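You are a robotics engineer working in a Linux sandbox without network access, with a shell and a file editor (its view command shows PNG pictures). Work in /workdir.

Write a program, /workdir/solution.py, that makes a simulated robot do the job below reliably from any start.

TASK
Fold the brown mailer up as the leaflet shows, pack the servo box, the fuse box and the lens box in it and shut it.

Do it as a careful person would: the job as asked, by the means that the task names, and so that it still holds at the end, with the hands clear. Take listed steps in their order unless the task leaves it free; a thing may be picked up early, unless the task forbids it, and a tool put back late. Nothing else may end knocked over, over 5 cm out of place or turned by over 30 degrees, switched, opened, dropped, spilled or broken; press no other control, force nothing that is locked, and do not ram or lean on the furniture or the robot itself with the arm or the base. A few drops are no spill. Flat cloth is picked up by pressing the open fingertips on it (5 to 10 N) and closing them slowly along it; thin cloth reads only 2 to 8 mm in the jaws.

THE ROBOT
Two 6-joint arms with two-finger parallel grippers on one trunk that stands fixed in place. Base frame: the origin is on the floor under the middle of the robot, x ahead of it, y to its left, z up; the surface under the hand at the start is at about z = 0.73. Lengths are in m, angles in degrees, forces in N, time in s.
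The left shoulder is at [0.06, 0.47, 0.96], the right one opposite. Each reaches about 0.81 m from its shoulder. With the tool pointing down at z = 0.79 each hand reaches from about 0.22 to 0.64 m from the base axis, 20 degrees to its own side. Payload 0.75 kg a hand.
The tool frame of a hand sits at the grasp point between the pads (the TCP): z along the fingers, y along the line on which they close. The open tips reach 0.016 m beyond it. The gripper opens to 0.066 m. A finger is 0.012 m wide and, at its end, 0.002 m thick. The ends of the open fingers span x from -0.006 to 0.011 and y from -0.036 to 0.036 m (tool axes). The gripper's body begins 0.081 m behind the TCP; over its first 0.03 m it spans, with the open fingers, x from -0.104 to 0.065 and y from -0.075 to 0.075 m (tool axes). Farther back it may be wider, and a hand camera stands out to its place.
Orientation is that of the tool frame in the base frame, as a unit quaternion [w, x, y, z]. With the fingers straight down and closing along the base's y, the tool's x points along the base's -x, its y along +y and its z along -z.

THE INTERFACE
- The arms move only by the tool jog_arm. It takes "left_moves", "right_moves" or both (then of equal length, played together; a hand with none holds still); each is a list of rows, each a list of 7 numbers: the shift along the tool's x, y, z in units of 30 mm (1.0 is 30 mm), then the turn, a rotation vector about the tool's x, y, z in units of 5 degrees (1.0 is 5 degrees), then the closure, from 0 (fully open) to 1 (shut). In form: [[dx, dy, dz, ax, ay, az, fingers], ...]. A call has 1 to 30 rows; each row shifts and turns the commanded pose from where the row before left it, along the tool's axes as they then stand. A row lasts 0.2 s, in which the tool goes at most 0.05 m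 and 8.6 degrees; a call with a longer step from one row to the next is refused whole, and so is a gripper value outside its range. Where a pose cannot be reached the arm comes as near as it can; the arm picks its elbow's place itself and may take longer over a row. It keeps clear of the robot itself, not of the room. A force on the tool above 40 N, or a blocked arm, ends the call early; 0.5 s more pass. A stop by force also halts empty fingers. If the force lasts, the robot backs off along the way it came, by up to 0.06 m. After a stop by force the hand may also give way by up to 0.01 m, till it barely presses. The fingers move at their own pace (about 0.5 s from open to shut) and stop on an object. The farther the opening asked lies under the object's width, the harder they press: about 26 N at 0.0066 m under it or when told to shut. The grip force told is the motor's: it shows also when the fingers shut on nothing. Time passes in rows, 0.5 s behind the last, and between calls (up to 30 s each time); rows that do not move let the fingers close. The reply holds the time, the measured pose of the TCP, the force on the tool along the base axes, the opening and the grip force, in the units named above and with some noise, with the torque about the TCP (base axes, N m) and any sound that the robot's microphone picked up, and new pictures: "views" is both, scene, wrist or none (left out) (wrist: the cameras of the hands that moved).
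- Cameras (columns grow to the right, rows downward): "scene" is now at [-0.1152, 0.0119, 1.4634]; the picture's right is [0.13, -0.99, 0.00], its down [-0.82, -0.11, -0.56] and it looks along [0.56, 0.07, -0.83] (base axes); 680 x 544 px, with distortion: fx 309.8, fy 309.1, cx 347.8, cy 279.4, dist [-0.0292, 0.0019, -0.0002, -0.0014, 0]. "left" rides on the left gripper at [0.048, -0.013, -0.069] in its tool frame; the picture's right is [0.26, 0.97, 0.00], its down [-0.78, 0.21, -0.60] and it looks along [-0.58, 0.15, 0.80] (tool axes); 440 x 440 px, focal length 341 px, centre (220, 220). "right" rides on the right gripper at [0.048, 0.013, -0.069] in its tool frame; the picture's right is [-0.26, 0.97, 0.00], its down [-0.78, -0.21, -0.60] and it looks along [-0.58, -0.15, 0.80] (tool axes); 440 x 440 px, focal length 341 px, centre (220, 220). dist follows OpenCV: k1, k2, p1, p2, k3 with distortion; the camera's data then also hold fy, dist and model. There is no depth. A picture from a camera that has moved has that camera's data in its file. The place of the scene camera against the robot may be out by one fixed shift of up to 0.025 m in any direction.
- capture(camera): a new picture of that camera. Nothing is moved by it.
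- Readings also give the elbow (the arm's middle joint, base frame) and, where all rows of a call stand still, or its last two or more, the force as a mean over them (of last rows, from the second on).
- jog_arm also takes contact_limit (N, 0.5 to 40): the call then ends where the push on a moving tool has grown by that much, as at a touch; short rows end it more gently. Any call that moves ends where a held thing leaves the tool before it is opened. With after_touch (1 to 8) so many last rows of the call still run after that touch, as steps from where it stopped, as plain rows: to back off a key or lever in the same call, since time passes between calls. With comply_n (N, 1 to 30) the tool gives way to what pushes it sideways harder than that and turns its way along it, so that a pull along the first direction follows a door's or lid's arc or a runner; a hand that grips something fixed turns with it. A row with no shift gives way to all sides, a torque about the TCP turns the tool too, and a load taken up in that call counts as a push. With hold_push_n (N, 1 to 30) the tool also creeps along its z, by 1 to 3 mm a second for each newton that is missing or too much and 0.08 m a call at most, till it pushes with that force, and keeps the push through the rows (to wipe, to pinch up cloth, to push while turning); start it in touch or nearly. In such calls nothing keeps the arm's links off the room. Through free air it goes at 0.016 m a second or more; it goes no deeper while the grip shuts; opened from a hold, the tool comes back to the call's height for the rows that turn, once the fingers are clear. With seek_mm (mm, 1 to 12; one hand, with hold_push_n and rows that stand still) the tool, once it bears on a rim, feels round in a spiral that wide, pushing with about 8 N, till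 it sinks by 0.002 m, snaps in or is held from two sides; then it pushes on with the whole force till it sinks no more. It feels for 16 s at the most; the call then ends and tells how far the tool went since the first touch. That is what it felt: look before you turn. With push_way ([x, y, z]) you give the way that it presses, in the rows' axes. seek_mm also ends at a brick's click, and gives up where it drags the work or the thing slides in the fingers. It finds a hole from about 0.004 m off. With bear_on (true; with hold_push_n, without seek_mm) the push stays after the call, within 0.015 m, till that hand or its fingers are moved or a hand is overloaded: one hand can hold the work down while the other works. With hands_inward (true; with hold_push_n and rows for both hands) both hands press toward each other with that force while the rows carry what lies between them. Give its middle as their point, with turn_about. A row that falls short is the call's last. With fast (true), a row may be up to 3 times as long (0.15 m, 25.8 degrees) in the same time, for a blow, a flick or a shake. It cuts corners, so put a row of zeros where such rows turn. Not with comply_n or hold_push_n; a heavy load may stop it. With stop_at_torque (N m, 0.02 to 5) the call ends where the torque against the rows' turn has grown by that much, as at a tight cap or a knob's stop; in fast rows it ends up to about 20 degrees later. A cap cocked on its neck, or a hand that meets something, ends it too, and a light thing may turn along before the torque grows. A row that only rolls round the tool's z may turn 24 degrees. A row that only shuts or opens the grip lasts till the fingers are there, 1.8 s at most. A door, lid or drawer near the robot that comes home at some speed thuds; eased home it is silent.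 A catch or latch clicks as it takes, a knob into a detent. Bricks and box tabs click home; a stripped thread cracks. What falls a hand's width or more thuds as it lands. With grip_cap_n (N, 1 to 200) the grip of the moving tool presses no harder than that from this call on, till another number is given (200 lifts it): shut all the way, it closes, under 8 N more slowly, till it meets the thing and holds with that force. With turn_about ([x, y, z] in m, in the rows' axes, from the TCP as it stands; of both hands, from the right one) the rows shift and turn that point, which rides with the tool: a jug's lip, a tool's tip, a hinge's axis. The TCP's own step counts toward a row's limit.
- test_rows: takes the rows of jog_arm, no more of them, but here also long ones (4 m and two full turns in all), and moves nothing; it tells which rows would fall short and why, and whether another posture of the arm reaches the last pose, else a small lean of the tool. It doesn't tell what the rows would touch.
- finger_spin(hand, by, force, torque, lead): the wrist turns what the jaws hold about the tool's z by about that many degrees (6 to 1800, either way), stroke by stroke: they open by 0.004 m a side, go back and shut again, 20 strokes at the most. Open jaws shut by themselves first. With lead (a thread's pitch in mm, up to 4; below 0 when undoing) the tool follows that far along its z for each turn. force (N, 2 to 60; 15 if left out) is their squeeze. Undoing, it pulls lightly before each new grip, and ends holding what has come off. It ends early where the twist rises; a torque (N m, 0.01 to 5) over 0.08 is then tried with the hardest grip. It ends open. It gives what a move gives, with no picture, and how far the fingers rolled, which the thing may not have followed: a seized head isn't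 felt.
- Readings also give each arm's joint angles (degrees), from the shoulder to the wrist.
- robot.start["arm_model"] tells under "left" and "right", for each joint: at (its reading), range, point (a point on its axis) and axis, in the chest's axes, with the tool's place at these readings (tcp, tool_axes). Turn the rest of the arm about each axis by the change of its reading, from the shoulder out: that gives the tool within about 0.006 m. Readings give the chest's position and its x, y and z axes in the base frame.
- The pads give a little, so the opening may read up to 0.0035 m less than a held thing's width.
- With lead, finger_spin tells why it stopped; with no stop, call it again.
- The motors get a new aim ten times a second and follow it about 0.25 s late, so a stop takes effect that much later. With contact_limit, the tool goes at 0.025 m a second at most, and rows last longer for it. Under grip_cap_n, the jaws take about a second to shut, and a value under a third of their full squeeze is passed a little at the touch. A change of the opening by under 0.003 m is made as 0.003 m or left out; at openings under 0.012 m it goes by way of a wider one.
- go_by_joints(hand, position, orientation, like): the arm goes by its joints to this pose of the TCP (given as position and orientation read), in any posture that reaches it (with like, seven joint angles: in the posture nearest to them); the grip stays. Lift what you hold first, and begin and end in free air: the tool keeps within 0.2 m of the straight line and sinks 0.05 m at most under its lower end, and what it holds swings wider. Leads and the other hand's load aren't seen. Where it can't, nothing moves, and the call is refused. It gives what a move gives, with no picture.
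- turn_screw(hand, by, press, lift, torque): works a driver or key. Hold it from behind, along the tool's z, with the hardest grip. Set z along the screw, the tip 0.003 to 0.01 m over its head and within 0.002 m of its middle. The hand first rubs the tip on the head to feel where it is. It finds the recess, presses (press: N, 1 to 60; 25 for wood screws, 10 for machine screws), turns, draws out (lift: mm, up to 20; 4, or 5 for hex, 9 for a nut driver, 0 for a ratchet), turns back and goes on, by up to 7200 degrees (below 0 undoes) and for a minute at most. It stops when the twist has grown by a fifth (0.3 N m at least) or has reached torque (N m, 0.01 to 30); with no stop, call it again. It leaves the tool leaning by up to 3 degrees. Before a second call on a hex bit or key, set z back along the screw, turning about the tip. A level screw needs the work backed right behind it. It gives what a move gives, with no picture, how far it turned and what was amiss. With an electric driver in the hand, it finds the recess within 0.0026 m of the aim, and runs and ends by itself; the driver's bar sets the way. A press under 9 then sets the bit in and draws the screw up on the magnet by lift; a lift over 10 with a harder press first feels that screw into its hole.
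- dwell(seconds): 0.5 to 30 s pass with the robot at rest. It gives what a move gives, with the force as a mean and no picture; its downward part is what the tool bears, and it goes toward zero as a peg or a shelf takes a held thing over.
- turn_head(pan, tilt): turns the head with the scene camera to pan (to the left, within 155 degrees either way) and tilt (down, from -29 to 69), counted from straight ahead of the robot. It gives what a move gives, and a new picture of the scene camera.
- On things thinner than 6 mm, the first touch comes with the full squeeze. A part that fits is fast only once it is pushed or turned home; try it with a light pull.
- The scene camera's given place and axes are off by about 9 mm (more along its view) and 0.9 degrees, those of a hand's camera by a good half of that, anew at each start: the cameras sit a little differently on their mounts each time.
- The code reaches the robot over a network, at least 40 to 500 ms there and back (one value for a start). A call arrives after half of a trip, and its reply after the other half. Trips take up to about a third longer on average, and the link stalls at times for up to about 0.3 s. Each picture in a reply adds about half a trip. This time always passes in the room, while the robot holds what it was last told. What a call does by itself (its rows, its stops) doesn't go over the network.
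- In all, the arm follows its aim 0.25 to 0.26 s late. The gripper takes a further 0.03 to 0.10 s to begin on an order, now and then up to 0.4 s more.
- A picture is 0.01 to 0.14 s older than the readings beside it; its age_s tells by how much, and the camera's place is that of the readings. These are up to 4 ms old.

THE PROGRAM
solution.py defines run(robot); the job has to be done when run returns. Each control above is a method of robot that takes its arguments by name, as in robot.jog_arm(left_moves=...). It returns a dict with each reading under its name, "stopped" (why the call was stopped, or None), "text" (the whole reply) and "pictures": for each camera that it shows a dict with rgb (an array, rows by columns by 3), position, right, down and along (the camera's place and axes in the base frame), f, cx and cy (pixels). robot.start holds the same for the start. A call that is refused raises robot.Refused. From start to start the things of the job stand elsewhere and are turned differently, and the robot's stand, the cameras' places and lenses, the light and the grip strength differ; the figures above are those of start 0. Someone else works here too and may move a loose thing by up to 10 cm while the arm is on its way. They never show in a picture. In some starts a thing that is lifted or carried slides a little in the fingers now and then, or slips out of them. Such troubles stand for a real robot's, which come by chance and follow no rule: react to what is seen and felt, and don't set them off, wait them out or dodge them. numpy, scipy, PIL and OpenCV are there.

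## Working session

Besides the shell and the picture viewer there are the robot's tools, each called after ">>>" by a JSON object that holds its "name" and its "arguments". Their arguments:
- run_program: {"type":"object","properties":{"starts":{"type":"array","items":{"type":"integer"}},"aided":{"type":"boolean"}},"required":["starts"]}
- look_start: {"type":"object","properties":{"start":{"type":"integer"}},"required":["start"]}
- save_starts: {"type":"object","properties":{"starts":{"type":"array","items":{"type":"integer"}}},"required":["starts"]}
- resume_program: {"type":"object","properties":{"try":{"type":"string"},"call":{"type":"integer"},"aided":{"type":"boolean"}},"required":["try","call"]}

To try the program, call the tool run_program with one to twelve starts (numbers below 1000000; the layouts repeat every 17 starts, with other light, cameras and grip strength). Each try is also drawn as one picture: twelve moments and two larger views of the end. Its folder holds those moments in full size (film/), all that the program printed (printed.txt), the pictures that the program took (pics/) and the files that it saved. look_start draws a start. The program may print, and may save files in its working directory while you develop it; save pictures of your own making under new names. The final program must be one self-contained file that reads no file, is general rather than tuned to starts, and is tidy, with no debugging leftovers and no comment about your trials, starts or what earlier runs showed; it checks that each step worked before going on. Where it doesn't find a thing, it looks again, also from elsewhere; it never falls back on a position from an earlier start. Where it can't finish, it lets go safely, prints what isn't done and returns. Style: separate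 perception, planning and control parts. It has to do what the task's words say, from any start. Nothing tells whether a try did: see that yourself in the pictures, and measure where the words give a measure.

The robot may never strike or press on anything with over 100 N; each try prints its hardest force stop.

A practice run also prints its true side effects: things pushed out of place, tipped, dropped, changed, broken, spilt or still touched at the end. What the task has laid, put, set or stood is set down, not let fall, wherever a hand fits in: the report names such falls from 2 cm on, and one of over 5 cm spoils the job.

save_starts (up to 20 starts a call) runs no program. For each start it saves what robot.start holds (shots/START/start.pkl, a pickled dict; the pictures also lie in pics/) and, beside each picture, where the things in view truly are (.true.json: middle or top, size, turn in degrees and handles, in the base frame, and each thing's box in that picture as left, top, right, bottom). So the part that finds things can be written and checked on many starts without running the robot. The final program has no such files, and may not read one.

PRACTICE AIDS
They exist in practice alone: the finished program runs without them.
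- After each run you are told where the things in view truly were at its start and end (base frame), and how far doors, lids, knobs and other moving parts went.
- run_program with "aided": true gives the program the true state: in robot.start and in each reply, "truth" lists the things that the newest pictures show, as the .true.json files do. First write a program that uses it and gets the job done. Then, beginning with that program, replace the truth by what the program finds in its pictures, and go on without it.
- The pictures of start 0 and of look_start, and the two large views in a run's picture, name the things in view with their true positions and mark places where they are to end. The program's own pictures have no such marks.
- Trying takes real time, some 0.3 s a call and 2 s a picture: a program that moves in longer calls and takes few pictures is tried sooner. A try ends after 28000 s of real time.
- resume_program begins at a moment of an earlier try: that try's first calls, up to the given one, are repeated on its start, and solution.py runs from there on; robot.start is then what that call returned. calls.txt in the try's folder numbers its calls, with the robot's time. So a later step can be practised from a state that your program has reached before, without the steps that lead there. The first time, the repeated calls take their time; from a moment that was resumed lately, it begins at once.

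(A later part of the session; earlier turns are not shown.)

```bash
cd /workdir && cat src/c_belief.py
```

```text
# ----------------------------------------------------------------------------
# Perception
# ----------------------------------------------------------------------------

class View:
    """A picture with the readings that belong to it."""

    def __init__(self, name, reply):
        picture = reply["pictures"][name]
        self.name, self.rgb = name, np.ascontiguousarray(picture["rgb"])
        self.focal = vec(picture["f"], picture.get("fy", picture["f"]))
        self.centre = vec(picture["cx"], picture["cy"])
        self.dist = picture.get("dist", np.zeros(5))
        self.position = vec(*picture["position"])
        self.axes = Rotation.from_matrix(np.array([picture[k] for k in ("right", "down", "along")]).T).as_matrix()
        self.joints = {hand: read_joints(reply, hand) for hand in SIDE}
        self.opening = {hand: reply[hand + "_gripper_width"] for hand in SIDE}
        if name in SIDE:
            position, axes = read_pose(reply, name)
            self.position, self.axes = axes.T @ (self.position - position), axes.T @ self.axes
        self.smooth = cv2.GaussianBlur(self.rgb.astype(np.float32), (0, 0), 0.8)


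class Camera:
    """A view's camera at an estimated pose."""

    def __init__(self, view, position, axes):
        self.view, self.position, self.axes = view, position, axes

    def depth(self, points):
        return (points - self.position) @ self.axes[:, 2]

    def project(self, points):
        local = (points - self.position) @ self.axes
        p = local[..., :2] / np.maximum(local[..., 2:], 0.005)
        k1, k2, p1, p2 = self.view.dist[:4]
        if k1:
            p = np.clip(p, -2, 2)
            x, y, r2 = p[..., 0], p[..., 1], (p * p).sum(-1)
            p = p * (1 + k1 * r2 + k2 * r2 * r2)[..., None] + np.stack(
                [2 * p1 * x * y + p2 * (r2 + 2 * x * x), p1 * (r2 + 2 * y * y) + 2 * p2 * x * y], -1)
        return p * self.view.focal + self.view.centre

    def gradient(self, points, normals):
        """How many pixels along `normals` the points' pictures move for each metre that they move."""
        here = self.project(points)
        return np.stack([((self.project(points + 1e-5 * d) - here) * normals).sum(-1) / 1e-5 for d in (X, Y, Z)], -1)


POSE = slice(0, 3)
FOLD = {name: 3 + k for k, name in enumerate(HINGES)}
ZEROS = {"left": slice(19, 25), "right": slice(25, 31)}
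MOUNT = {"left": slice(31, 37), "right": slice(37, 43), "scene": slice(43, 49)}
JITTER = slice(49, 55)


class Belief:
    """Gaussian estimate of the mailer's pose and folds, the joints' zero errors and the cameras' mounts.

    The last six entries hold the pose error of the one picture that is being fitted.
    """

    def __init__(self):
        self.x = np.zeros(JITTER.stop)
        spread = np.full(JITTER.stop, 1e-4)
        spread[POSE] = 0.3, 0.3, 1.0
        for hand in SIDE:
            spread[ZEROS[hand]] = np.radians([1.2, 0.7, 0.7, 3.5, 2.0, 3.0])
            spread[MOUNT[hand]] = [4 * MM] * 3 + [0.007] * 3
        spread[MOUNT["scene"]] = [15 * MM] * 3 + [0.012] * 3
        self.cov = np.diag(spread ** 2)

    def copy(self):
        other = Belief()
        other.x, other.cov = self.x.copy(), self.cov.copy()
        return other

    def reset(self, index, value, spread):
        self.x[index] = value
        self.cov[index, :] = 0
        self.cov[:, index] = 0
        self.loosen(index, spread)

    def loosen(self, index, spread):
        extra = np.zeros(len(self.x))
        extra[index] = np.square(spread)
        self.cov += np.diag(extra)

    def spread(self, index):
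        return np.sqrt(np.diag(self.cov)[index])

    @property
    def origin(self):
        return vec(self.x[0], self.x[1], TABLE)

    @property
    def axes(self):
        return turn(Z, self.x[2])

    def fold(self, name):
        return np.degrees(self.x[FOLD[name]])

    def frames(self, folds=None):
        angles = {name: self.x[k] for name, k in FOLD.items()}
        angles.update({name: np.radians(angle) for name, angle in (folds or {}).items()})
        return panel_frames(self.origin, self.axes, angles)

    def point(self, u, v, z, panel="floor", folds=None):
        """Where a point of a panel is, given in flat coordinates (mm); `folds` overrides angles."""
        rotation, shift = self.frames(folds)[panel]
        return rotation @ vec(u, v, z) * MM + shift

    def arm(self, hand, joints):
        return chain(hand, joints + self.x[ZEROS[hand]])

    def camera(self, view):
        mount, jitter = self.x[MOUNT[view.name]], self.x[JITTER]
        position, axes = view.position + mount[:3], from_rotvec(mount[3:]) @ view.axes
        if view.name in SIDE:
            tool, tool_axes = self.arm(view.name, view.joints[view.name])[:2]
            position, axes = tool + tool_axes @ position, tool_axes @ axes
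        return Camera(view, position + jitter[:3], from_rotvec(jitter[3:]) @ axes)

    def jacobian(self, view, panels, points, gradients):
        """Change of measurements with the state, given their gradients in the places of panel points."""
        rows = np.zeros((len(points), len(self.x)))

        def swing(pivot, axis):
            return (np.cross(axis, points - pivot) * gradients).sum(1)

        rows[:, :2], rows[:, 2] = gradients[:, :2], swing(self.origin, Z)
        frames = self.frames()
        for name, column in FOLD.items():
            moved = np.isin(panels, [p for p in PANELS if name in lineage(p)])
            rotation, shift = frames[name]
            rows[:, column] = moved * swing(rotation @ PANELS[name].hinge + shift, rotation @ PANELS[name].axis)
        eye, carrier = self.camera(view).position, np.eye(3)
        if view.name in SIDE:
            _, carrier, pivots, directions = self.arm(view.name, view.joints[view.name])
            rows[:, ZEROS[view.name]] = -np.stack([swing(*joint) for joint in zip(pivots, directions)], 1)
        for columns, axes in ((MOUNT[view.name], carrier), (JITTER, np.eye(3))):
            rows[:, columns] = -np.hstack([gradients @ axes, np.cross(points - eye, gradients) @ axes])
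        return rows


def robot_mask(belief, view):
    """The pixels that the hands and forearms may cover."""
    camera, mask = belief.camera(view), np.zeros(view.rgb.shape[:2], np.uint8)
    for hand in SIDE:
        tool, axes, pivots, _ = belief.arm(hand, view.joints[hand])
        parts = both_fingers(FINGER, view.opening[hand])
        solids = [tool + part @ axes.T for part in (parts if hand == view.name else parts + HAND_BODY)]
        if hand != view.name:
            solids.append(np.vstack([pivots[k] + box_corners([-30] * 3, [30] * 3) for k in (2, 3)]))
        for solid in solids:
            between = np.vstack([(solid[:, None] * t + solid * (1 - t)).reshape(-1, 3) for t in (0.2, 0.5, 1)])
            between = between[camera.depth(between) > 0.015]
            if len(between):
                cv2.fillConvexPoly(mask, cv2.convexHull(camera.project(between).astype(np.int32)), 1)
    dark = view.smooth.max(2) < 75
    near = cv2.dilate(mask, np.ones((41, 41), np.uint8)) > 0
    solid_dark = cv2.morphologyEx((dark & near).astype(np.uint8), cv2.MORPH_OPEN, np.ones((7, 7), np.uint8))
    return cv2.dilate(mask | solid_dark, np.ones((9, 9), np.uint8))


def card_mask(view):
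    """The pixels that have the colour of brown card."""
    red, green, blue = np.moveaxis(np.log(view.smooth + 4), 2, 0)
    warmth = red - blue
    return (warmth > 0.24) & (warmth < 0.85) & (red - green > 0.12 * warmth) & (red - green < 0.62 * warmth)


class TableMap:
    """A grid over the table, seen from above; rows run along x and columns along y."""

    def __init__(self, cell):
        self.cell, self.corner = cell, vec(0.05, -0.5)
        rows, columns = np.mgrid[0:int(0.75 / cell), 0:int(1.15 / cell)]
        self.places = self.corner + cell * np.stack([rows, columns], -1)

    def sample(self, camera, image, height):
        points = np.dstack([self.places, np.full(self.places.shape[:2], TABLE + height)])
        pixels = np.where(camera.depth(points)[..., None] > 0.03, camera.project(points), -9)
        return cv2.remap(image.astype(np.float32), pixels.astype(np.float32), None, cv2.INTER_LINEAR)


def match_blank(belief, view, yaws):
    """Where the flat blank seems to lie in a view: x, y, yaw and the share of it that is matched."""
    grid, half = TableMap(4 * MM), 78
    evidence = np.where(robot_mask(belief, view) | (view.smooth.max(2) < 60), 0, np.where(card_mask(view), 1, -1))
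    evidence = np.pad(grid.sample(belief.camera(view), evidence, CARD), half)
    best = (-np.inf,)
    for yaw in yaws:
        shape = np.zeros((2 * half + 1,) * 2, np.uint8)
        for panel in PANELS.values():
            cells = (panel.outline @ turn(Z, yaw).T)[:, 1::-1] / grid.cell + half
            cv2.fillPoly(shape, [np.round(16 * cells).astype(np.int32)], 1, shift=4)
        template = 2 * shape.astype(np.float32) - cv2.dilate(shape, np.ones((13, 13), np.uint8))
        scores = cv2.matchTemplate(evidence, template, cv2.TM_CCORR) / np.abs(template).sum()
        cell = np.unravel_index(np.argmax(scores), scores.shape)
        best = max(best, (scores[cell], *grid.places[cell], yaw))
    return vec(*best[1:]), best[0]


RIM_PANELS, RIM_POINTS, RIM_NORMALS, RIM_OPEN = rim_samples()


def find_steps(image, mask, pixels, normals, reach):
    """Offsets along the normals at which the image falls most steeply, and which of them are clear."""
    offsets = np.arange(-np.ceil(reach.max()) - 3, np.ceil(reach.max()) + 3.1, 0.5)
    line = pixels[:, None] + offsets[:, None] * normals[:, None]
    where = [line[..., 1], line[..., 0]]
    values = np.where(map_coordinates(mask, where, order=0, cval=1), np.nan, map_coordinates(image, where, order=1))
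    fall, offsets = np.nan_to_num(values[:, :-6] - values[:, 6:]), offsets[3:-3]
    score = fall * np.exp(-0.5 * (offsets / reach[:, None]) ** 2) * (np.abs(offsets) < reach[:, None] + 1)
    peak = np.clip(score.argmax(1), 1, len(offsets) - 2)
    before, at, after = (fall[np.arange(len(pixels)), peak + k] for k in (-1, 0, 1))
    fine = np.clip(0.5 * (before - after) / np.minimum(before - 2 * at + after, -1e-6), -1, 1)
    return offsets[peak] + 0.5 * fine, (at > 14) & (before > 0) & (after > 0)


def fit_blank(belief, view, seen_at=None):
    """The belief after fitting the flat blank's outline in a view, and the number of edge points that agree.

    `seen_at` is the pose that the blank seems to have in this view; the fit begins there.
    """
    prior = belief.copy()
    prior.reset(JITTER, 0, [0.5 * MM] * 3 + [0.002] * 3)
    fit, information = prior.copy(), np.linalg.inv(prior.cov)
    mask, image = robot_mask(prior, view), view.smooth[..., 0] - view.smooth[..., 2]
    panels, flat, outward = RIM_PANELS[RIM_OPEN], RIM_POINTS[RIM_OPEN] + Z * CARD / 2, RIM_NORMALS[RIM_OPEN]
    agreeing = 0
    for reach in (14, 14, 10, 7, 5, 3, 3):
        camera, points = fit.camera(view), fit.origin + flat @ fit.axes.T
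        guess, axes = points, fit.axes
        if seen_at is not None:
            axes = turn(Z, seen_at[2])
            guess, seen_at = vec(*seen_at[:2], TABLE) + flat @ axes.T, None
        pixels = camera.project(guess)
        tangents = camera.project(guess + 1e-4 * np.cross(Z, outward) @ axes.T) - pixels
        normals = tangents[:, ::-1] * (-1, 1) / (np.linalg.norm(tangents, axis=1, keepdims=True) + 1e-12)
        normals *= np.sign(((camera.project(guess + 1e-4 * outward @ axes.T) - pixels) * normals).sum(1))[:, None]
        offsets, good = find_steps(image, mask, pixels, normals, np.full(len(pixels), reach))
        good &= camera.depth(guess) > 0.03
        if good.sum() < 25:
            return belief, 0
        edges, normals = (pixels + offsets[:, None] * normals)[good], normals[good]
        noise, errors = max(0.5, reach / 5), offsets[good]
        for _ in range(3):
            weights = 0.25 / (noise ** 2 + errors ** 2)
            camera, points = fit.camera(view), fit.origin + flat[good] @ fit.axes.T
            errors = ((edges - camera.project(points)) * normals).sum(1)
            rows = fit.jacobian(view, panels[good], points, camera.gradient(points, normals))
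            fit.cov = np.linalg.inv(information + rows.T @ (weights[:, None] * rows))
            step = fit.cov @ (rows.T @ (weights * errors) - information @ (fit.x - prior.x))
            fit.x += step
            errors = errors - rows @ step
        agreeing = int((np.abs(errors) < 1.2).sum())
    fit.reset(JITTER, 0, 1e-4)
    return fit, agreeing
```

```bash
cd /workdir && cat src/k_control.py src/m_plan.py dev/hook.py dev/mk.py dev/L
```

```text
# ----------------------------------------------------------------------------
# Control
# ----------------------------------------------------------------------------

Pose = namedtuple("Pose", "position axes grip")
SAG_PER_METRE = np.radians([0, 2.65, 1.3, 5.5, 5.5, 0])
UNLOADED_PLAY = np.radians([0.3, 0.22, 0.29, 0.22, 0.13, 0.34])
JOINT_STIFFNESS = vec(55, 265, 227, 37, 37, 10)


def at_tip(point, axes, grip=1.0, finger=0):
    """The pose that puts a fingertip at a point; finger is +1 or -1 along the tool's y, 0 for between."""
    return Pose(point - axes @ (TIP + Y * finger * FULL_OPENING / 2 * (1 - grip)), axes, grip)


def shifted(pose, by):
    return pose._replace(position=pose.position + by)


def blend(a, b, share):
    swing = from_rotvec(share * to_rotvec(a.axes.T @ b.axes))
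    return Pose(a.position + share * (b.position - a.position), a.axes @ swing, b.grip)


def steps_between(a, b, step, step_angle):
    angle = np.degrees(np.linalg.norm(to_rotvec(a.axes.T @ b.axes)))
    return max(1, int(np.ceil(max(np.linalg.norm(b.position - a.position) / step, angle / step_angle) - 1e-6)))


def subdivide(paths, step, step_angle):
    """The paths of one or two hands, cut together into short steps; their first poses are left out."""
    length = max(len(path) for path in paths.values())
    paths = {hand: path + path[-1:] * (length - len(path)) for hand, path in paths.items()}
    fine = {hand: [] for hand in paths}
    for k in range(1, length):
        count = max(steps_between(path[k - 1], path[k], step, step_angle) for path in paths.values())
        for hand, path in paths.items():
            fine[hand] += [blend(path[k - 1], path[k], (i + 1) / count) for i in range(count)]
    return fine


def jog_row(a, b):
    shift = a.axes.T @ (b.position - a.position) / 0.03
    swing = np.degrees(to_rotvec(a.axes.T @ b.axes)) / 5
    return [float(value) for value in (*shift, *swing, b.grip)]


class Arm:
    """What an arm was last told: the true pose wanted, and the command that makes up for its errors.

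    `push` is the force that the hand is to exert at `pusher`, a point in the tool's frame.
    """

    def __init__(self, hand, goal, command, joints):
        self.hand, self.goal, self.command, self.joints = hand, goal, command, joints
        self.slack, self.push, self.pusher = np.zeros(6), np.zeros(3), TIP

    def command_for(self, pose, zeros):
        true = inverse_kinematics(self.hand, pose.position, pose.axes, self.joints + zeros)
        if true is None:
            raise Failure(f"the {self.hand} arm cannot reach {np.round(pose.position, 3)}")
        tool, axes, pivots, directions = chain(self.hand, true)
        sag = SAG_PER_METRE * (directions * np.cross(tool - 0.12 * axes[:, 2] - pivots, -Z)).sum(1)
        torques = (directions * np.cross(tool + axes @ self.pusher - pivots, self.push)).sum(1)
        joints = true - zeros + torques / JOINT_STIFFNESS
        play = UNLOADED_PLAY + 0.42 * np.abs(sag)
        self.slack = np.clip(self.slack + 6 * (joints - self.joints), -play, play)
        self.joints, self.goal = joints, pose
        return Pose(*chain(self.hand, joints + self.slack - sag)[:2], pose.grip)


class Rig:
    """Moves the hands in true coordinates, with the calibration held in the belief."""

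    def __init__(self, robot):
        self.robot, self.reply, self.belief, self.arms = robot, robot.start, Belief(), {}
        for hand in SIDE:
            self.resync(hand, 0.0)

    def call(self, name, **arguments):
        reply = getattr(self.robot, name)(**arguments)
        self.reply = {**self.reply, "pictures": {}, **reply}
        return self.reply

    def resync(self, hand, grip, command=None):
        """Takes the arm's command to be its measured pose, as it is after a stop."""
        command = command or Pose(*read_pose(self.reply, hand), grip)
        self.arms[hand] = Arm(hand, self.pose(hand, grip), command, read_joints(self.reply, hand))

    def pose(self, hand, grip=None):
        tool = self.belief.arm(hand, read_joints(self.reply, hand))[:2]
        return Pose(*tool, self.arms[hand].goal.grip if grip is None else grip)

    def goal(self, hand):
        return self.arms[hand].goal

    def opening(self, hand):
        return self.reply[hand + "_gripper_width"]

    def tip(self, hand, finger=0):
        position, axes, _ = self.pose(hand)
        return position + axes @ (TIP + Y * finger * self.opening(hand) / 2)

    def force(self, hand):
        return vec(*self.reply[hand + "_contact_force"])

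    def lag(self, hand):
        return self.pose(hand).position - self.goal(hand).position

    def jump(self, hand, pose):
        """Goes by the joints to a pose in free air; the command is then known exactly."""
        x, y, z, w = Rotation.from_matrix(pose.axes).as_quat()
        self.call("go_by_joints", hand=hand, position=[float(c) for c in pose.position],
                  orientation=[float(c) for c in (w, x, y, z)])
        grip = self.goal(hand).grip
        self.resync(hand, grip, pose._replace(grip=grip))

    def move(self, paths, step=0.03, step_angle=6.5, hold=0, **options):
        """Moves one or both hands along straight lines through poses."""
        wanted = subdivide({h: [self.goal(h)] + list(path) for h, path in paths.items()}, step, step_angle)
        commands = {h: [self.arms[h].command] + [self.arms[h].command_for(p, self.belief.x[ZEROS[h]]) for p in path]
                    for h, path in wanted.items()}
        commands = {h: [self.arms[h].command] + path + path[-1:] * hold
                    for h, path in subdivide(commands, 0.048, 8.4).items()}
        for first in range(0, len(commands[next(iter(paths))]) - 1, 30):
            parts = {hand: path[first:first + 31] for hand, path in commands.items()}
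            reply = self.call("jog_arm", **{hand + "_moves": [jog_row(a, b) for a, b in zip(part, part[1:])]
                                            for hand, part in parts.items()}, **options)
            for hand, part in parts.items():
                self.arms[hand].command = part[-1]
            if reply["stopped"] or "short" in reply["text"]:
                for hand, part in parts.items():
                    self.resync(hand, part[-1].grip)
                raise Failure(f"a move was cut short: {reply['stopped'] or 'out of reach'}")

    def swing(self, hand, pose):
        """The poses on the way to a pose when all joints turn evenly."""
        start, end = (upright_joints(hand, p.position, p.axes) for p in (self.goal(hand), pose))
        if start is None or end is None:
            raise Failure(f"the {hand} arm cannot reach {np.round(pose.position, 3)}")
        shares = np.linspace(0, 1, 2 + int(np.degrees(np.abs(end - start).max()) / 6))[1:]
        return [Pose(*chain(hand, start + share * (end - start))[:2], pose.grip) for share in shares]

    def go(self, hand, *poses, **options):
        return self.move({hand: poses}, **options)

    def shift(self, hand, by, **options):
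        return self.go(hand, shifted(self.goal(hand), by), **options)

    def grip(self, hand, grip, hold=2, **options):
        return self.go(hand, self.goal(hand)._replace(grip=grip), hold=hold, **options)

    def press(self, hands, force, finger=0):
        """Makes hands push down with a force at their fingertips; 0 lets go."""
        for hand in hands:
            self.arms[hand].pusher = TIP + Y * finger * self.opening(hand) / 2
        start = {hand: self.arms[hand].push for hand in hands}
        for share in (0.4, 1.0) if force else (1.0,):
            for hand in hands:
                self.arms[hand].push = start[hand] + share * (-Z * force - start[hand])
            self.move({hand: [self.goal(hand)] for hand in hands})

    def view(self, camera):
        return View(camera, self.call("capture", camera=camera))


# ----------------------------------------------------------------------------
# Planning
# ----------------------------------------------------------------------------

def attitude(hand, lean, pitch=0, spin=0):
    """Tool axes in the mailer's frame, from fingers down and closing along v.

    The hand leans toward its own side and pitches toward the lid; a spin of 90 degrees
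    turns its camera toward its own side.
    """
    s = SIDE[hand]
    return rot(Y, pitch) @ rot(X, -s * lean) @ rot(Z, -s * spin) @ DOWN


def finger_cloud(pose, finger=0):
    plus, minus = both_fingers(FINGER_POINTS, FULL_OPENING * (1 - pose.grip))
    return pose.position + {1: plus, -1: minus, 0: np.vstack([plus, minus])}[finger] @ pose.axes.T


def body_cloud(pose):
    return pose.position + BODY_POINTS @ pose.axes.T


def distance_map(outline):
    """Distance (m) from an outline on a millimetre grid, with the grid's corner."""
    corner = outline[:, :2].min(0) - 40 * MM
    cells = (outline[:, 1::-1] - corner[::-1]) / MM
    outside = np.ones(tuple(np.ceil(cells.max(0)[::-1]).astype(int) + 41), np.uint8)
    cv2.fillPoly(outside, [np.round(cells).astype(np.int32)], 0)
    return cv2.distanceTransform(outside, cv2.DIST_L2, 5) * MM, corner


PANEL_DISTANCE = {name: distance_map(panel.outline) for name, panel in PANELS.items()}


def beside_panel(name, flat):
    """How far points in flat coordinates lie beside a panel's outline (40 mm at most)."""
    distance, corner = PANEL_DISTANCE[name]
    cells = np.clip(np.round((flat[:, :2] - corner) / MM).astype(int), 0, np.array(distance.shape) - 1)
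    return distance[cells[:, 0], cells[:, 1]]


def panel_gap(frames, name, points):
    flat = (points - frames[name][1]) @ frames[name][0]
    return np.hypot(beside_panel(name, flat), flat[:, 2] - CARD / 2).min() - CARD / 2


def pushing_pose(belief, hinge, angle, spot, axes, grip=1.0, finger=0, panel=None, folds=None):
    """The pose whose fingers hold a hinge at an angle by bearing on a panel's outer face.

    The fingertip is near `spot` (flat u, v in mm); where the finger's flank would meet the panel first,
    the hand stands back by that much.
    """
    panel = panel or hinge
    rotation, shift = belief.frames({**(folds or {}), hinge: angle})[panel]
    pose = at_tip(rotation @ vec(*spot, 0) * MM + shift, axes, grip, finger)
    flat = (finger_cloud(pose, finger) - shift) @ rotation
    intrusion = flat[beside_panel(panel, flat) < 1.5 * MM, 2].max(initial=0)
    return pose._replace(position=pose.position - intrusion * rotation[:, 2])


import pickle, base64, zlib, time as _time
np.set_printoptions(precision=1, suppress=True, linewidth=200)
LOG = open('log.txt', 'w')
_print = print
def print(*a):
    LOG.write(' '.join(str(x) for x in a) + '\n'); LOG.flush()
def fmt(v, n=0): return ','.join(f'{x:.{n}f}' for x in v)
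TRUE_NAME = {'front': 'front wall', 'back': 'back wall', 'lid': 'lid', 'tuck': 'tuck flap'}
for _s in SIDE:
    TRUE_NAME.update({_s + ' front ear': _s + ' front ear', _s + ' back ear': _s + ' back ear', _s + ' wing': _s + ' lid wing',
                      _s + ' outer': _s + ' outer wall', _s + ' top': _s + ' wall top', _s + ' inner': _s + ' inner wall'})
def short(n): return ''.join(w[0] for w in n.split())
class Dev:
    calls = 0; truth = {}; seen = set(); derived = set(); log = []; verbose = True; finger = {}; tag = ''
def absorb(r):
    Dev.seen = set(); Dev.derived = set()
    for t in r.get('truth', []):
        n = t['name'].replace('brown mailer ', ''); Dev.truth[n] = t; Dev.seen.add(n)
    m = Dev.truth.get('brown mailer')
    for w, sign in (('front', -1), ('back', 1)):
        ears = [Dev.truth[f'{s} {w} ear'] for s in SIDE if f'{s} {w} ear' in Dev.seen]
        if m and ears and w + ' wall' not in Dev.seen and Dev.truth.get(w + ' wall', {}).get('now', 0) > 30:
            a = np.mean([vec(*e['axis']) * np.sign(e['axis'][2]) for e in ears], 0); u = rot(Z, m['yaw'] + 90) @ X
            Dev.truth[w + ' wall'] = dict(Dev.truth[w + ' wall'], now=round(float(np.degrees(np.arctan2(a[2], sign * a @ u))), 1)); Dev.derived.add(w + ' wall')
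def true_folds(seen=False): return {n: Dev.truth[t]['now'] for n, t in TRUE_NAME.items() if t in Dev.truth and (not seen or t in Dev.seen | Dev.derived)}
def true_text():
    m = Dev.truth.get('brown mailer')
    if not m: return ''
    return f"M{fmt(1000*vec(*m['centre']))},{m['yaw']+90:.0f},t{m['tilt']:.0f} " + ' '.join(f"{short(n)}={a:.0f}" for n, a in true_folds(True).items() if abs(a) > 0.9)
_call = Rig.call
def call(self, name, **kw):
    r = _call(self, name, **kw); Dev.calls += 1; absorb(r)
    hands = [h for h in SIDE if h + '_moves' in kw]
    Dev.log.append(dict(n=Dev.calls, name=name, reply={k: v for k, v in r.items() if k not in ('truth',)}, truth=dict(Dev.truth), seen=set(Dev.seen), x=self.belief.x.copy(), cov=self.belief.cov.copy() if name == 'capture' else None,
                        arms={h: (self.arms[h].joints.copy(), self.arms[h].slack.copy(), self.arms[h].push.copy()) for h in hands}, tag=Dev.tag))
    extra = [l[:110] for l in r['text'].split('\n') if not l.startswith(('time', 'left_', 'right_', 'chest', 'head pan', 'left joints allow', 'right joints allow')) and 'stops so far' not in l]
    if name == 'capture': extra = [kw['camera']]
    out = f"#{Dev.calls} {Dev.tag}"
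    for h in hands:
        out += f" {h[0]}:{fmt(1000*self.belief.axes.T@(self.tip(h,Dev.finger.get(h,0))-self.belief.origin))} e{fmt(1000*self.lag(h))} F{fmt(r[h+'_contact_force'])} w{1000*self.opening(h):.1f}/{r[h+'_finger_force']:.0f}"
    if Dev.verbose or (extra and name != 'capture'): print(out, true_text(), *extra)
    return r
Rig.call = call
def cheat(rig, pose=True):
    b = rig.belief
    for n, a in true_folds().items(): b.reset(FOLD[n], np.radians(a), 1e-4)
    if pose:
        m = Dev.truth['brown mailer']; src = [vec(0, 0)]; dst = [vec(*m['centre'][:2])]
        fr = panel_frames(np.zeros(3), np.eye(3), {n: b.x[k] for n, k in FOLD.items()})
        piv = {'front': (-56.5, 0), 'back': (56.5, 0), 'left outer': (0, 93), 'right outer': (0, -93)}
        for n, p in piv.items():
            if TRUE_NAME[n] in Dev.seen: src.append(vec(*p) * MM); dst.append(vec(*Dev.truth[TRUE_NAME[n]]['pivot'][:2]))
        src, dst = np.array(src), np.array(dst); a, c = src - src.mean(0), dst - dst.mean(0); y0 = np.radians(m['yaw'] + 90)
        yaw = np.arctan2((a[:, 0] * c[:, 1] - a[:, 1] * c[:, 0]).sum() + 0.004 * np.sin(y0), (a * c).sum() + 0.004 * np.cos(y0))
        return vec(*(dst.mean(0) - turn(Z, yaw)[:2, :2] @ src.mean(0)), yaw)
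def sync(rig):
    rig.belief.reset(POSE, cheat(rig), (0.5 * MM, 0.5 * MM, 0.005))
def checkpoint(rig, name, extra=None):
    arms = {h: dict(a.__dict__, goal=tuple(a.goal), command=tuple(a.command)) for h, a in rig.arms.items()}
    pickle.dump(dict(calls=Dev.calls, truth=Dev.truth, x=rig.belief.x, cov=rig.belief.cov, arms=arms, extra=extra), open(f'state_{name}.pkl', 'wb'))
    print(f'== {name} at call {Dev.calls}', true_text())
def begin(robot):
    rig = Rig(robot); extra = None
    if STATE:
        s = pickle.loads(zlib.decompress(base64.b64decode(STATE)))
        Dev.calls, Dev.truth, rig.belief.x, rig.belief.cov, extra = s['calls'], s['truth'], s['x'], s['cov'], s['extra']
        for h, a in s['arms'].items(): rig.arms[h].__dict__.update(a, goal=Pose(*a['goal']), command=Pose(*a['command']))
    absorb(robot.start)
    return rig, extra
def run(robot):
    rig, extra = begin(robot)
    try: main(rig, extra)
    except Exception:
        import traceback; print(traceback.format_exc()); _print('FAILED')
    pickle.dump(Dev.log, open('log.pkl', 'wb'))
_move = Rig.move
def move(self, paths, *a, **kw):
    if self.belief.spread(POSE)[0] < 0.02:
        fr = self.belief.frames(); up = [n for n in PANELS if fr[n][0][2, 2] < 0.95]; low = {}
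        fine = subdivide({h: [self.goal(h)] + list(p) for h, p in paths.items()}, 0.02, 10)
        for h, path in fine.items():
            o = OTHER[h]; tree = cKDTree(body_cloud(fine[o][-1] if o in fine else self.goal(o)))
            for p in path:
                B = body_cloud(p); g = {short(n): panel_gap(fr, n, B) for n in up}
                g['table'] = B[:, 2].min() - TABLE; g['hand'] = tree.query(B[::3], distance_upper_bound=0.03)[0].min()
                g['plate'] = np.hypot(np.maximum(B[:, 0] - 0.18, 0), np.maximum(B[:, 2] - 0.83, 0)).min()
                for k, v in g.items(): low[h[0] + ':' + k] = min(low.get(h[0] + ':' + k, 1), v)
        bad = [f'{k}={1000*v:.0f}' for k, v in low.items() if v < 0.006]
        if bad: print('   near', *bad)
    return _move(self, paths, *a, **kw)
Rig.move = move
#!/usr/bin/env python3
"""mk.py experiment.py [run stage]: src + hook + experiment -> solution.py"""
import sys,glob,zlib,base64,pickle,py_compile
src=''.join(open(f).read() for f in sorted(glob.glob('/workdir/src/[a-y]_*.py')))
state=''
if len(sys.argv)>2:
    d=sorted(glob.glob('/workdir/runs/'+sys.argv[2]+'*'))[0]; raw=open(f'{d}/state_{sys.argv[3]}.pkl','rb').read(); state=base64.b64encode(zlib.compress(raw)).decode()
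    print('resume',d.split('/')[-1],'call',pickle.loads(raw)['calls'])
open('/workdir/solution.py','w').write(src+f'\nSTATE="{state}"\n'+open('/workdir/dev/hook.py').read()+''.join(open('/workdir/dev/'+f).read() for f in sys.argv[1].split(',')))
py_compile.compile('/workdir/solution.py',doraise=True)
#!/bin/bash
# L [from [to]]: log of the newest run
d=$(ls -dt /workdir/runs/* | head -1); echo $d
awk -v a=${1:-0} -v b=${2:-99999} '/^#/{n=substr($1,2)+0} n>=a && n<=b' $d/log.txt | sed -E "s/ M([0-9]+,-?[0-9]+),73[12],/ M\1,/; s/,t0//" | sed -E "s/ (lfe|l|rw)=-?[015]\b//g" | cut -c1-${3:-220}
```

```bash
cd /workdir && cat dev/x0.py dev/lib.py dev/opt.py dev/mont.py
```

```text
def look_pose(hand, target, distance, axes, grip=0.0):
    s = SIDE[hand]
    return Pose(target - axes @ (vec(0.048, -s * 0.013, -0.069) + distance * vec(-0.58, s * 0.15, 0.80)), axes, grip)
def home(hand): return Pose(vec(0.33, SIDE[hand] * 0.30, 0.96), DOWN, 0.0)
def calibrate(rig):
    for h in SIDE: rig.jump(h, home(h))
    v = rig.view('scene'); b = rig.belief
    p, s = match_blank(b, v, np.radians(np.arange(-180, 180, 3)))
    b.reset(POSE, p, (0.05, 0.05, 0.3)); b, n = fit_blank(b, v)
    t = cheat(rig); H = np.eye(55)[:3]; K = b.cov @ H.T @ np.linalg.inv(H @ b.cov @ H.T + np.diag([0.0004, 0.0004, 0.004]) ** 2)
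    b.x += K @ (t - b.x[:3]); b.cov = b.cov - K @ H @ b.cov; rig.belief = b
    for h, s in SIDE.items():
        for lean, pitch, spin, aim, dist in ((15, 20, 0, (120, 30), 0.3), (35, 0, -20, (130, 60), 0.2), (5, 0, 40, (40, 70), 0.26), (0, 0, 90, (60, 40), 0.3), (5, -15, 150, (30, 100), 0.24), (0, -20, 100, (140, 90), 0.18)):
            rig.go(h, look_pose(h, rig.belief.point(aim[0], s * aim[1], 0), dist, attitude(h, lean, pitch, spin)), hold=1)
            v = rig.view(h); b = rig.belief
            p, sc = match_blank(b, v, b.x[2] + np.radians(np.arange(-12, 13, 3)))
            b2, n = fit_blank(b, v, p if b.spread(ZEROS[h]).max() > 0.015 else None)
            if n > 60: rig.belief = b2
        rig.go(h, home(h))
def T(t): Dev.tag = t
def look(rig): rig.view('scene'); sync(rig)
def ready(rig, hand, axes, grip):
    return Pose(rig.belief.point(-10, SIDE[hand] * 230, 190), axes, grip)
def above(pose, back=0.06): return shifted(pose, -back * pose.axes[:, 2] + Z * 0.02)
def approach(rig, hand, pose, back=0.06, direct=False):
    pose = shifted(pose, Z * max(0, TABLE + 0.004 - finger_cloud(pose)[:, 2].min()))
    rig.go(hand, *([] if direct else rig.swing(hand, ready(rig, hand, pose.axes, pose.grip))), above(pose, back), pose)
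def retire(rig, hand, back=0.06, far=True):
    rig.arms[hand].push = np.zeros(3); pose = rig.goal(hand)
    rig.go(hand, shifted(pose, Z * 0.008), above(pose, back), *([ready(rig, hand, pose.axes, pose.grip)] if far else []))
def anchor(rig, hand, u, v, lean, pitch, spin, force=12):
    b = rig.belief; T('anchor'); Dev.finger[hand] = 0
    approach(rig, hand, at_tip(b.point(u, SIDE[hand] * v, 12), b.axes @ attitude(hand, lean, pitch, spin)))
    rig.shift(hand, -Z * 8 * MM, step=0.004); rig.press([hand], force); sync(rig)
def slide(rig, ends):
    rig.move({h: [p] for h, p in ends.items()}, step=0.008)
    for _ in range(2):
        rig.move({h: [shifted(rig.goal(h), (ends[h].position - rig.pose(h).position) * (1, 1, 0))] for h in ends}, step=0.004)
def drag(rig, x, y, yaw=0):
    b = rig.belief; T('drag')
    for h, s in SIDE.items(): approach(rig, h, at_tip(b.point(86, s * 70, 12), attitude(h, 30, 5, 0)))
    rig.move({h: [shifted(rig.goal(h), -Z * 8 * MM)] for h in SIDE}, step=0.004); rig.press(list(SIDE), 4)
    start = b.x[:3].copy(); end = vec(x, y, np.radians(yaw)); ends = {}
    for h, s in SIDE.items():
        at = lambda p: vec(*p[:2], 0) + turn(Z, p[2]) @ vec(86, s * 70, 0) * MM
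        ends[h] = shifted(rig.goal(h), at(end) - at(start))
    slide(rig, ends)
    for h in SIDE: rig.arms[h].push = np.zeros(3)
    rig.move({h: [shifted(rig.pose(h), Z * 0.01), above(rig.goal(h)), ready(rig, h, rig.goal(h).axes, 1.0)] for h in SIDE})
    look(rig)
def swung(pose, pivot, axis, angle):
    R = rot(axis, angle); return Pose(pivot + R @ (pose.position - pivot), R @ pose.axes, pose.grip)
def hinge_axes(out, flip, roll, tilt):
    y = out * flip
    return rot(np.cross(out, Z), roll) @ rot(y, tilt) @ np.array([np.cross(y, -Z), y, -Z]).T
def nip(rig, hand, panel, spot, flip, tilt, rolls, force=15, cap=6, gap=4, direct=False, stay=False, cap2=6):
    b = rig.belief; out = b.axes @ PANELS[panel].outward; arm = rig.arms[hand]
    Dev.finger[hand] = -flip; T('nip')
    inner = b.point(*spot, 3.3 + 5.75 * abs(np.sin(np.radians(tilt)))) - (66 - gap) * MM * out
    def pose(roll, width=FULL_OPENING, grip=None):
        p = at_tip(inner + Z * 2.5 * MM * np.sin(np.radians(roll)), hinge_axes(out, flip, roll, tilt), 1 - width / FULL_OPENING, -flip)
        return p if grip is None else p._replace(grip=grip)
    approach(rig, hand, shifted(pose(-2.7), Z * 8 * MM), direct=direct)
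    rig.go(hand, shifted(pose(-2.7), -rig.lag(hand) * (1, 1, 0)), step=0.004)
    for k, roll in enumerate(rolls):
        rig.press([hand], force, -flip); T('shut')
        if k == 0: rig.go(hand, pose(-2.7, (66 - gap - 3) * MM), hold=1, grip_cap_n=200)
        rig.grip(hand, 1.0, hold=3, grip_cap_n=cap)
        for to in (4, roll / 2, roll, roll - 22):
            w = rig.opening(hand); arm.pusher = TIP - Y * flip * w / 2
            if to == roll - 22: arm.push = arm.push * 0.7
            T(f'roll{to:.0f}'); rig.go(hand, pose(to, w, 1.0), step_angle=3.5, grip_cap_n=cap if to == roll - 22 else cap2)
        arm.push = -Z * 4
        T('open'); rig.go(hand, pose(to), *([pose(-2.7)] if k + 1 < len(rolls) or stay else []), step_angle=4, grip_cap_n=200)
def path(rig, hand, poses, tags=None, **kw):
    for k, p in enumerate(poses):
        if tags: T(tags[k])
        rig.go(hand, *p, **kw)
def wide_anchor(rig, hand, force=20, lean=32):
    b = rig.belief; s = SIDE[hand]; T('wide'); Dev.finger[hand] = 0
    approach(rig, hand, at_tip(b.point(0, s * 153, 14), b.axes @ attitude(hand, lean, 0, -90), 0.0))
    rig.shift(hand, -Z * 8 * MM, step=0.004); rig.press([hand], force); sync(rig)
def raise_back(rig, top=102):
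    b = rig.belief; T('under'); Dev.finger['right'] = -1
    axes = b.axes @ attitude('right', 52, 0, 0); along = axes[:, 2]
    approach(rig, 'right', at_tip(b.point(184, -145, 4.5), axes, 0.0, -1))
    def hold(a, grip):
        y = np.cross(along, b.axes @ rot(-Y, a) @ X); y *= -1 / np.linalg.norm(y)
        w = np.degrees(np.arctan(np.tan(np.radians(36)) * np.cos(np.radians(a))))
        return at_tip(b.point(184, -110, 1.5, 'right wing', {'back': a, 'right wing': w}), np.array([np.cross(y, along), y, along]).T, grip, -1)
    rig.go('right', at_tip(b.point(184, -112, 4.5), axes, 0.0, -1), hold(0, 0.0), step=0.006)
    T('pinch'); rig.go('right', *[hold(0, g) for g in np.linspace(0.1, 0.9, 9)])
    rig.go('right', hold(0, 1.0), hold=3, grip_cap_n=14)
    for angles in (np.linspace(8, top, 12), np.linspace(top - 10, top - 42, 4)):
        T(f'back{angles[-1]:.0f}'); rig.go('right', *[hold(a, 1.0) for a in angles], step=0.012)
    T('off'); rig.grip('right', 0.6, grip_cap_n=200); rig.shift('right', -0.05 * along); look(rig)
def push(rig, hand, hinge, top, spot, att, panel=None, gap=0.012, direct=False, stay=False, folds=None, moment=0.0, grip=1.0, finger=0, wait=0):
    """att: function angle -> (lean, pitch, spin)"""
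    b = rig.belief; rest = b.fold(hinge); Dev.finger[hand] = finger; T('push'); arm = rig.arms[hand]
    def pose(a): return pushing_pose(b, hinge, a, spot, b.axes @ attitude(hand, *att(a)), grip, finger, panel, folds)
    def normal(a): return b.frames({**(folds or {}), hinge: a})[panel or hinge][0][:, 2]
    radius = abs((vec(*spot, 0) * MM - PANELS[hinge].hinge) @ PANELS[hinge].outward)
    approach(rig, hand, shifted(pose(rest), -gap * normal(rest)), direct=direct)
    angles = np.linspace(rest, top, 2 + int((top - rest) / 7))
    for part in (angles[:len(angles) // 2], angles[len(angles) // 2:]):
        arm.push = normal(part[-1]) * moment / radius
        T(f'push{part[-1]:.0f}'); rig.go(hand, *[pose(a) for a in part], step=0.012 * min(1, radius / 0.1))
    for k in range(int(np.ceil(wait / 30))): rig.call('dwell', seconds=wait / np.ceil(wait / 30))
    arm.push = np.zeros(3); end = max(rest, 0.55 * top - 15)
    T('back'); rig.go(hand, *[pose(a) for a in np.linspace(top, end, 6)], shifted(pose(end), -gap * normal(end)), step=0.015)
    if not stay: retire(rig, hand)
    look(rig)
def tow(rig, hand, x, y, yaw=0):
    b = rig.belief; T('tow'); rig.press([hand], 9); start = rig.pose(hand)
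    R = rot(Z, yaw) @ b.axes.T; way = vec(x, y, TABLE) - b.origin; goal = rig.goal(hand)
    end = Pose(vec(x, y, TABLE) + R @ (start.position - b.origin), R @ goal.axes, goal.grip); end.position[2] = goal.position[2]
    rig.arms[hand].push = rig.arms[hand].push + 2.7 * way / np.linalg.norm(way)
    slide(rig, {hand: end})
    rig.arms[hand].push = -Z * 9; rig.go(hand, end); rig.press([hand], 20); look(rig)
def curl(rig, hand, v, tilt):
    b = rig.belief; a0 = b.fold('front'); arm = rig.arms[hand]; inward = b.axes @ X
    axes = hinge_axes(-inward, 1, 0, tilt); lift = Z * 5.75 * MM * abs(np.sin(np.radians(tilt)))
    Dev.finger[hand] = 1; h0 = 59 * np.sin(np.radians(a0)) - 4
    def pose(a, back=0):
        h = np.interp(a, (55, 90), (h0, 21)); grip = np.interp(a, (a0, 80), (0, 0.67))
        if a < 84: point = b.point(-115.7, v, 0, 'front', {'front': a}) - Z * h * MM + inward * 0.1 * h * MM
        else: point = b.point(-115.7 + h, v, 0, 'front', {'front': a})
        return shifted(at_tip(point, axes, grip, 1), lift - back * MM * inward)
    T('touch'); arm.push = np.zeros(3); rig.go(hand, pose(a0, 4), grip_cap_n=200)
    arm.pusher = TIP + Y * 0.02; arm.push = 3 * inward; rig.go(hand, pose(a0), hold=1)
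    for part in ((a0 + 5, a0 + 10, a0 + 15), (50, 57, 64), (72, 80, 90), (97, 104, 111), (118, 125, 132, 139)):
        arm.push = 4 * inward if part[-1] <= 90 else b.frames({'front': part[-1]})['front'][0][:, 2] * 0.2 / 0.04
        T(f'over{part[-1]:.0f}'); rig.go(hand, *[pose(a) for a in part], step=0.005)
    rig.call('dwell', seconds=10); arm.push = np.zeros(3)
    T('off'); rig.go(hand, *[pose(a) for a in (125, 110, 95, 80)], pose(80, 10), step=0.008)
def ears(rig, hand, top=150):
    s = SIDE[hand]
    push(rig, hand, hand + ' back ear', top, (82, s * 125), lambda a: vec(43, -10, 75) + vec(9, -4, -13) * min(1, a / 138), moment=0.07, wait=10)
    push(rig, hand, hand + ' front ear', top, (-90, s * 125), lambda a: (35, 5, 70), moment=0.07, wait=10)
def wall_pose(b, hand, t, i0):
    s = SIDE[hand]
    keys = np.array([(0, i0, 44, 0, 90, 0, 0), (45, 48, 30, -8, 125, 0, 0), (80, 70, 12, -20, 172, 0, 4), (90, 80, 6, -24, 180, 55, 8), (90, 100, 3, -24, 180, 58, 8), (90, 135, 0, -24, 180, 46, 8), (90, 160, 0, -24, 180, 28, 8)], float)
    al, be, lean, pitch, spin, w, u = [np.interp(t, range(len(keys)), c) for c in keys.T]
    top = np.interp(be, (i0, 120, 160), (0, 15, 45)); f = {hand + ' outer': al, hand + ' top': top}
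    return pushing_pose(b, hand + ' inner', be - top, (u, s * 196), b.axes @ attitude(hand, lean, pitch, spin), 1 - w / 66, s, folds=f), {**f, hand + ' inner': be - top}
def side_wall(rig, hand, upright=None, stop=6):
    b = rig.belief; s = SIDE[hand]; i0 = b.fold(hand + ' inner'); Dev.finger[hand] = s; arm = rig.arms[hand]
    pose = lambda t: wall_pose(b, hand, t, i0)[0]
    first = pose(0); first = shifted(first, Z * max(0, TABLE + 0.004 - finger_cloud(first)[:, 2].min()))
    T('wall'); approach(rig, hand, shifted(first, b.axes @ Y * s * 0.025))
    for t in np.arange(0.5, stop + 0.01, 0.5):
        T(f'wall{t}'); rig.go(hand, *[pose(x) for x in (t - 0.375, t - 0.25, t - 0.125, t)], step=0.008)
        if t == 3 and upright: T('upright'); upright()
def ear_hold_pose(b, hand, share, lean=55, spin=90, over=10, skew=0):
    s = SIDE[hand]; axes = b.axes @ attitude(hand, lean, 0, spin) @ rot(vec(0.956, 0, 0.292), -s * skew)
    folds = {w: b.fold(w) + share * (92 - b.fold(w)) for w in ('front', 'back')}
    f, k = (b.point(sign * 103.3, s * 133, 1.5, f'{hand} {w} ear', folds) for sign, w in ((-1, 'front'), (1, 'back')))
    width = min(FULL_OPENING, abs((k - f) @ axes[:, 1]) - 14 * MM)
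    flank = TIP + vec(np.sign(spin) * (5.75 + 0.3 * over), 0, -over) * MM
    return Pose((f + k) / 2 - axes @ flank, axes, 1 - width / FULL_OPENING), flank
def hold_ears(rig, hand, force=12):
    b = rig.belief.copy(); T('ears'); Dev.finger[hand] = 0; arm = rig.arms[hand]
    first, arm.pusher = ear_hold_pose(b, hand, 0)
    approach(rig, hand, shifted(first, Z * 0.012)); rig.go(hand, shifted(first, -rig.lag(hand) * (1, 1, 0)), step=0.004)
    arm.push = -Z * 6; rig.go(hand, first, hold=1)
    rig.go(hand, *[ear_hold_pose(b, hand, x)[0] for x in np.arange(0.1, 0.61, 0.1)], step=0.002)
    arm.push = -Z * force; rig.go(hand, rig.goal(hand), hold=1); look(rig)
    return [ear_hold_pose(b, hand, x)[0] for x in np.arange(0.7, 1.01, 0.1)]
def true_box(name):
    t = Dev.truth[name + ' box']; return vec(*t['centre'][:2], TABLE), t['yaw']
def pick(rig, hand, name, across, tilt, spin_near):
    c, yaw = true_box(name); s = SIDE[hand]; T('pick'); Dev.finger[hand] = 0
    yaw = yaw + (90 if across == 'long' else 0)
    yaw = -s * spin_near + wrap(yaw + s * spin_near, 180)
    axes = rot(Z, yaw) @ DOWN @ rot(Y, tilt)
    pose = at_tip(c + Z * 0.007, axes, 0.0)
    rig.go(hand, *rig.swing(hand, shifted(pose, Z * 0.10)), shifted(pose, Z * 0.03)); rig.go(hand, shifted(pose, -rig.lag(hand) * (1, 1, 0)), step=0.01)
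    rig.grip(hand, 1.0, hold=3, grip_cap_n=15); rig.shift(hand, Z * 0.03, step=0.015)
def put(rig, hand, pose, high, width):
    T('put'); rig.go(hand, shifted(rig.goal(hand), Z * (TABLE + high - rig.tip(hand)[2])))
    top = shifted(pose, Z * (TABLE + high - (pose.position + pose.axes @ TIP)[2])); rig.go(hand, *rig.swing(hand, top))
    rig.go(hand, pose, step=0.012); rig.grip(hand, 1 - (width + 8) / 66, grip_cap_n=200); rig.go(hand, top._replace(grip=rig.goal(hand).grip))
def nip_top(rig, hand, roll=42, force=15):
    b = rig.belief; s = SIDE[hand]; out = b.axes @ Y * s; arm = rig.arms[hand]; flip = s
    Dev.finger[hand] = -flip; T('nip')
    inner = b.point(0, s * 152.5, 3.3)
    def pose(roll, width=FULL_OPENING, grip=None):
        p = at_tip(inner + Z * 2.5 * MM * np.sin(np.radians(roll)), hinge_axes(out, flip, roll, 0), 1 - width / FULL_OPENING, -flip)
        return p if grip is None else p._replace(grip=grip)
    approach(rig, hand, shifted(pose(-2.7), Z * 8 * MM))
    for attempt in range(5):
        T('land'); rig.go(hand, shifted(pose(-2.7), -rig.lag(hand) * (1, 1, 0)), step=0.004)
        rig.press([hand], force, -flip); T('shut')
        rig.grip(hand, 1.0, hold=3, grip_cap_n=6); w = rig.opening(hand)
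        if w > 62.6 * MM: break
        arm.push = -Z * 4; T('again'); rig.grip(hand, 0.0, grip_cap_n=200)
        here = rig.tip(hand, -flip); inner = inner + out * ((here - inner) @ out + (2 * MM if w < 52 * MM else w - 63.8 * MM))
        arm.push = np.zeros(3); rig.go(hand, shifted(rig.goal(hand), Z * 8 * MM), shifted(pose(-2.7), Z * 8 * MM), step=0.006)
    for to in (4, roll / 2, roll, roll - 22):
        w = rig.opening(hand); arm.pusher = TIP - Y * flip * w / 2
        if to == roll - 22: arm.push = arm.push * 0.7
        T(f'roll{to:.0f}'); rig.go(hand, pose(to, w, 1.0), step_angle=3.5, grip_cap_n=6)
    arm.push = -Z * 4
    T('open'); rig.go(hand, pose(to), step_angle=4, grip_cap_n=200)
import glob,pickle,sys,time,json
def load(extra=()):
    ns={}
    for f in sorted(glob.glob('/workdir/src/[a-y]_*.py'))+list(extra): exec(compile(open(f).read(),f,'exec'),ns)
    return ns
globals().update({k:v for k,v in load().items() if not k.startswith('__')})
np.set_printoptions(precision=3,suppress=True,linewidth=200)
def solve(hand,pose,near=None):
    s=SIDE[hand]
    if near is None:
        near=np.radians([-s*55,0,90,0,60,0]); q=inverse_kinematics(hand,pose.position,pose.axes,near)
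        if q is None: return None
        if q[4]<0: q=q+[0,0,0,np.pi,0,np.pi]; q[4]*=-1
        q[3]=wrap(q[3]); q[5]=wrap(q[5]); return q
    return inverse_kinematics(hand,pose.position,pose.axes,near)
def mk(x=0.385,y=0.0,yaw=0,**f):
    b=Belief(); b.x[:3]=x,y,np.radians(yaw)
    for n,a in f.items():
        for m in HINGES:
            if ''.join(w[0] for w in m.split())==n: b.x[FOLD[m]]=np.radians(a)
    return b
def gaps(b,pose,folds=None,touch=(),other=None,tipfree=0.0):
    fr=b.frames(folds); F=finger_cloud(pose); B=body_cloud(pose); tipp=pose.position+pose.axes@TIP
    Fs=F[(tipp-F)@pose.axes[:,2]>=tipfree-1e-9][::3]; out={}
    for n in PANELS:
        out[n]=panel_gap(fr,n,B if n in touch else np.vstack([B,Fs]))
    out['table']=B[:,2].min()-TABLE
    out['plate']=np.hypot(np.maximum(B[:,0]-0.18,0),np.maximum(B[:,2]-0.83,0)).min()
    if other is not None: out['hand']=cKDTree(np.vstack([body_cloud(other),finger_cloud(other)[::8]])).query(np.vstack([B,F[::8]]),distance_upper_bound=0.06)[0].min()
    return out
def worst(g,n=3): return ' '.join(f'{k}={1000*v:.0f}' for k,v in sorted(g.items(),key=lambda kv:kv[1])[:n])
import sys; sys.path.insert(0,'/workdir/dev')
from lib import *
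def qmargin(hand,pose,ys):
    m=1.0
    for y in ys:
        p=pose._replace(position=pose.position+Y*y); q=solve(hand,p)
        if q is None: return -0.05-0.2*(np.linalg.norm(p.position-0.2*p.axes[:,2]-SHOULDER[hand])-0.6)
        q=np.degrees(q); m=min(m,(q[2]-32)/1000,(q[4]-14)/1000,(160-abs(q[3]))/1000,(168-abs(q[5]))/1000,(120-q[4])/1000,(150-q[2])/1000)
    return m
def search(f,lo,hi,n=250,seed=0,top=3):
    rng=np.random.default_rng(seed); lo,hi=np.array(lo,float),np.array(hi,float)
    P=[lo+(hi-lo)*rng.random(len(lo)) for _ in range(n)]; P=sorted([(f(p),tuple(p)) for p in P],reverse=True)[:top]; out=[]
    for s,p in P:
        p=np.array(p)
        for k in range(160):
            c=np.clip(p+(hi-lo)*rng.normal(size=len(lo))*0.12*0.985**k,lo,hi); t=f(c)
            if t>s: s,p=t,c
        out.append((s,p))
    return out
def anchor(b,states,ys,lo,hi,hand='left',**kw):
    """states: list of (folds, other pose)"""
    pre=[(b.frames(f),None if o is None else cKDTree(np.vstack([body_cloud(o),finger_cloud(o)[::6]]))) for f,o in states]
    names=[[n for n in PANELS if abs(fr[n][0][2,2]-1)>1e-3] for fr,_ in pre]
    def ev(p,detail=False):
        pose=at_tip(b.point(p[0],p[1],3),attitude(hand,*p[2:])); g={'q':qmargin(hand,pose,ys)}
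        if g['q']<0 and not detail: return g['q']-0.01
        B=body_cloud(pose); A=np.vstack([B,finger_cloud(pose)[::5]])
        g['table']=B[:,2].min()-TABLE-0.003; g['plate']=np.hypot(np.maximum(B[:,0]-0.18,0),np.maximum(B[:,2]-0.83,0)).min()
        for (fr,tree),ns in zip(pre,names):
            for n in ns: g[n]=min(g.get(n,1),panel_gap(fr,n,A))
            if tree is not None: g['hand']=min(g.get('hand',1),tree.query(A[::2],distance_upper_bound=0.05)[0].min()-0.005)
        if detail: return worst(g,4)
        v=np.array(list(g.values())); return -np.log(np.exp(-np.minimum(v,0.05)/0.003).sum())*0.003
    for s,p in search(ev,lo,hi,**kw): print('  ',np.round(p),ev(p,True))
def check(b,hand,states,ys,touch):
    for f,p in states:
        q=solve(hand,p); print('  ',{k:round(v) for k,v in f.items()},worst(gaps(b,p,f,touch)),'q',round(1000*qmargin(hand,p,ys)),None if q is None else np.degrees(q[2:]).round())
def swung(pose, pivot, axis, angle):
    R = rot(axis, angle); return Pose(pivot + R @ (pose.position - pivot), R @ pose.axes, pose.grip)
def hinge_axes(out, flip, roll, tilt):
    y = out * flip
    return rot(np.cross(out, Z), roll) @ rot(y, tilt) @ np.array([np.cross(y, -Z), y, -Z]).T
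def show(b,hand,states,touch=(),other=None,ys=(-0.05,0.03),tipfree=0.0):
    for f,p in states:
        qs=[solve(hand,shifted(p,Y*y)) for y in ys]
        print('  ',' '.join(f"{''.join(w[0] for w in k.split())}={v:.0f}" for k,v in f.items()),'|',worst(gaps(b,p,f,touch,other,tipfree)),'|',*[None if q is None else np.degrees(q[2:]).round().astype(int) for q in qs])
import sys
from PIL import Image, ImageDraw
def mont(files,out,cols=3,scale=1.0):
    ims=[Image.open(f).convert('RGB') for f in files]
    ims=[i.resize((int(i.width*scale),int(i.height*scale)),Image.LANCZOS) for i in ims]
    w=max(i.width for i in ims);h=max(i.height for i in ims)
    W=Image.new('RGB',(w*cols,h*((len(ims)+cols-1)//cols)))
    for k,i in enumerate(ims):
        ImageDraw.Draw(i).text((3,3),files[k].split('/')[-1],fill=(255,255,0))
        W.paste(i,((k%cols)*w,(k//cols)*h))
    W.save(out)
if __name__=='__main__':
    mont(sys.argv[4:],sys.argv[1],int(sys.argv[2]),float(sys.argv[3]))
```

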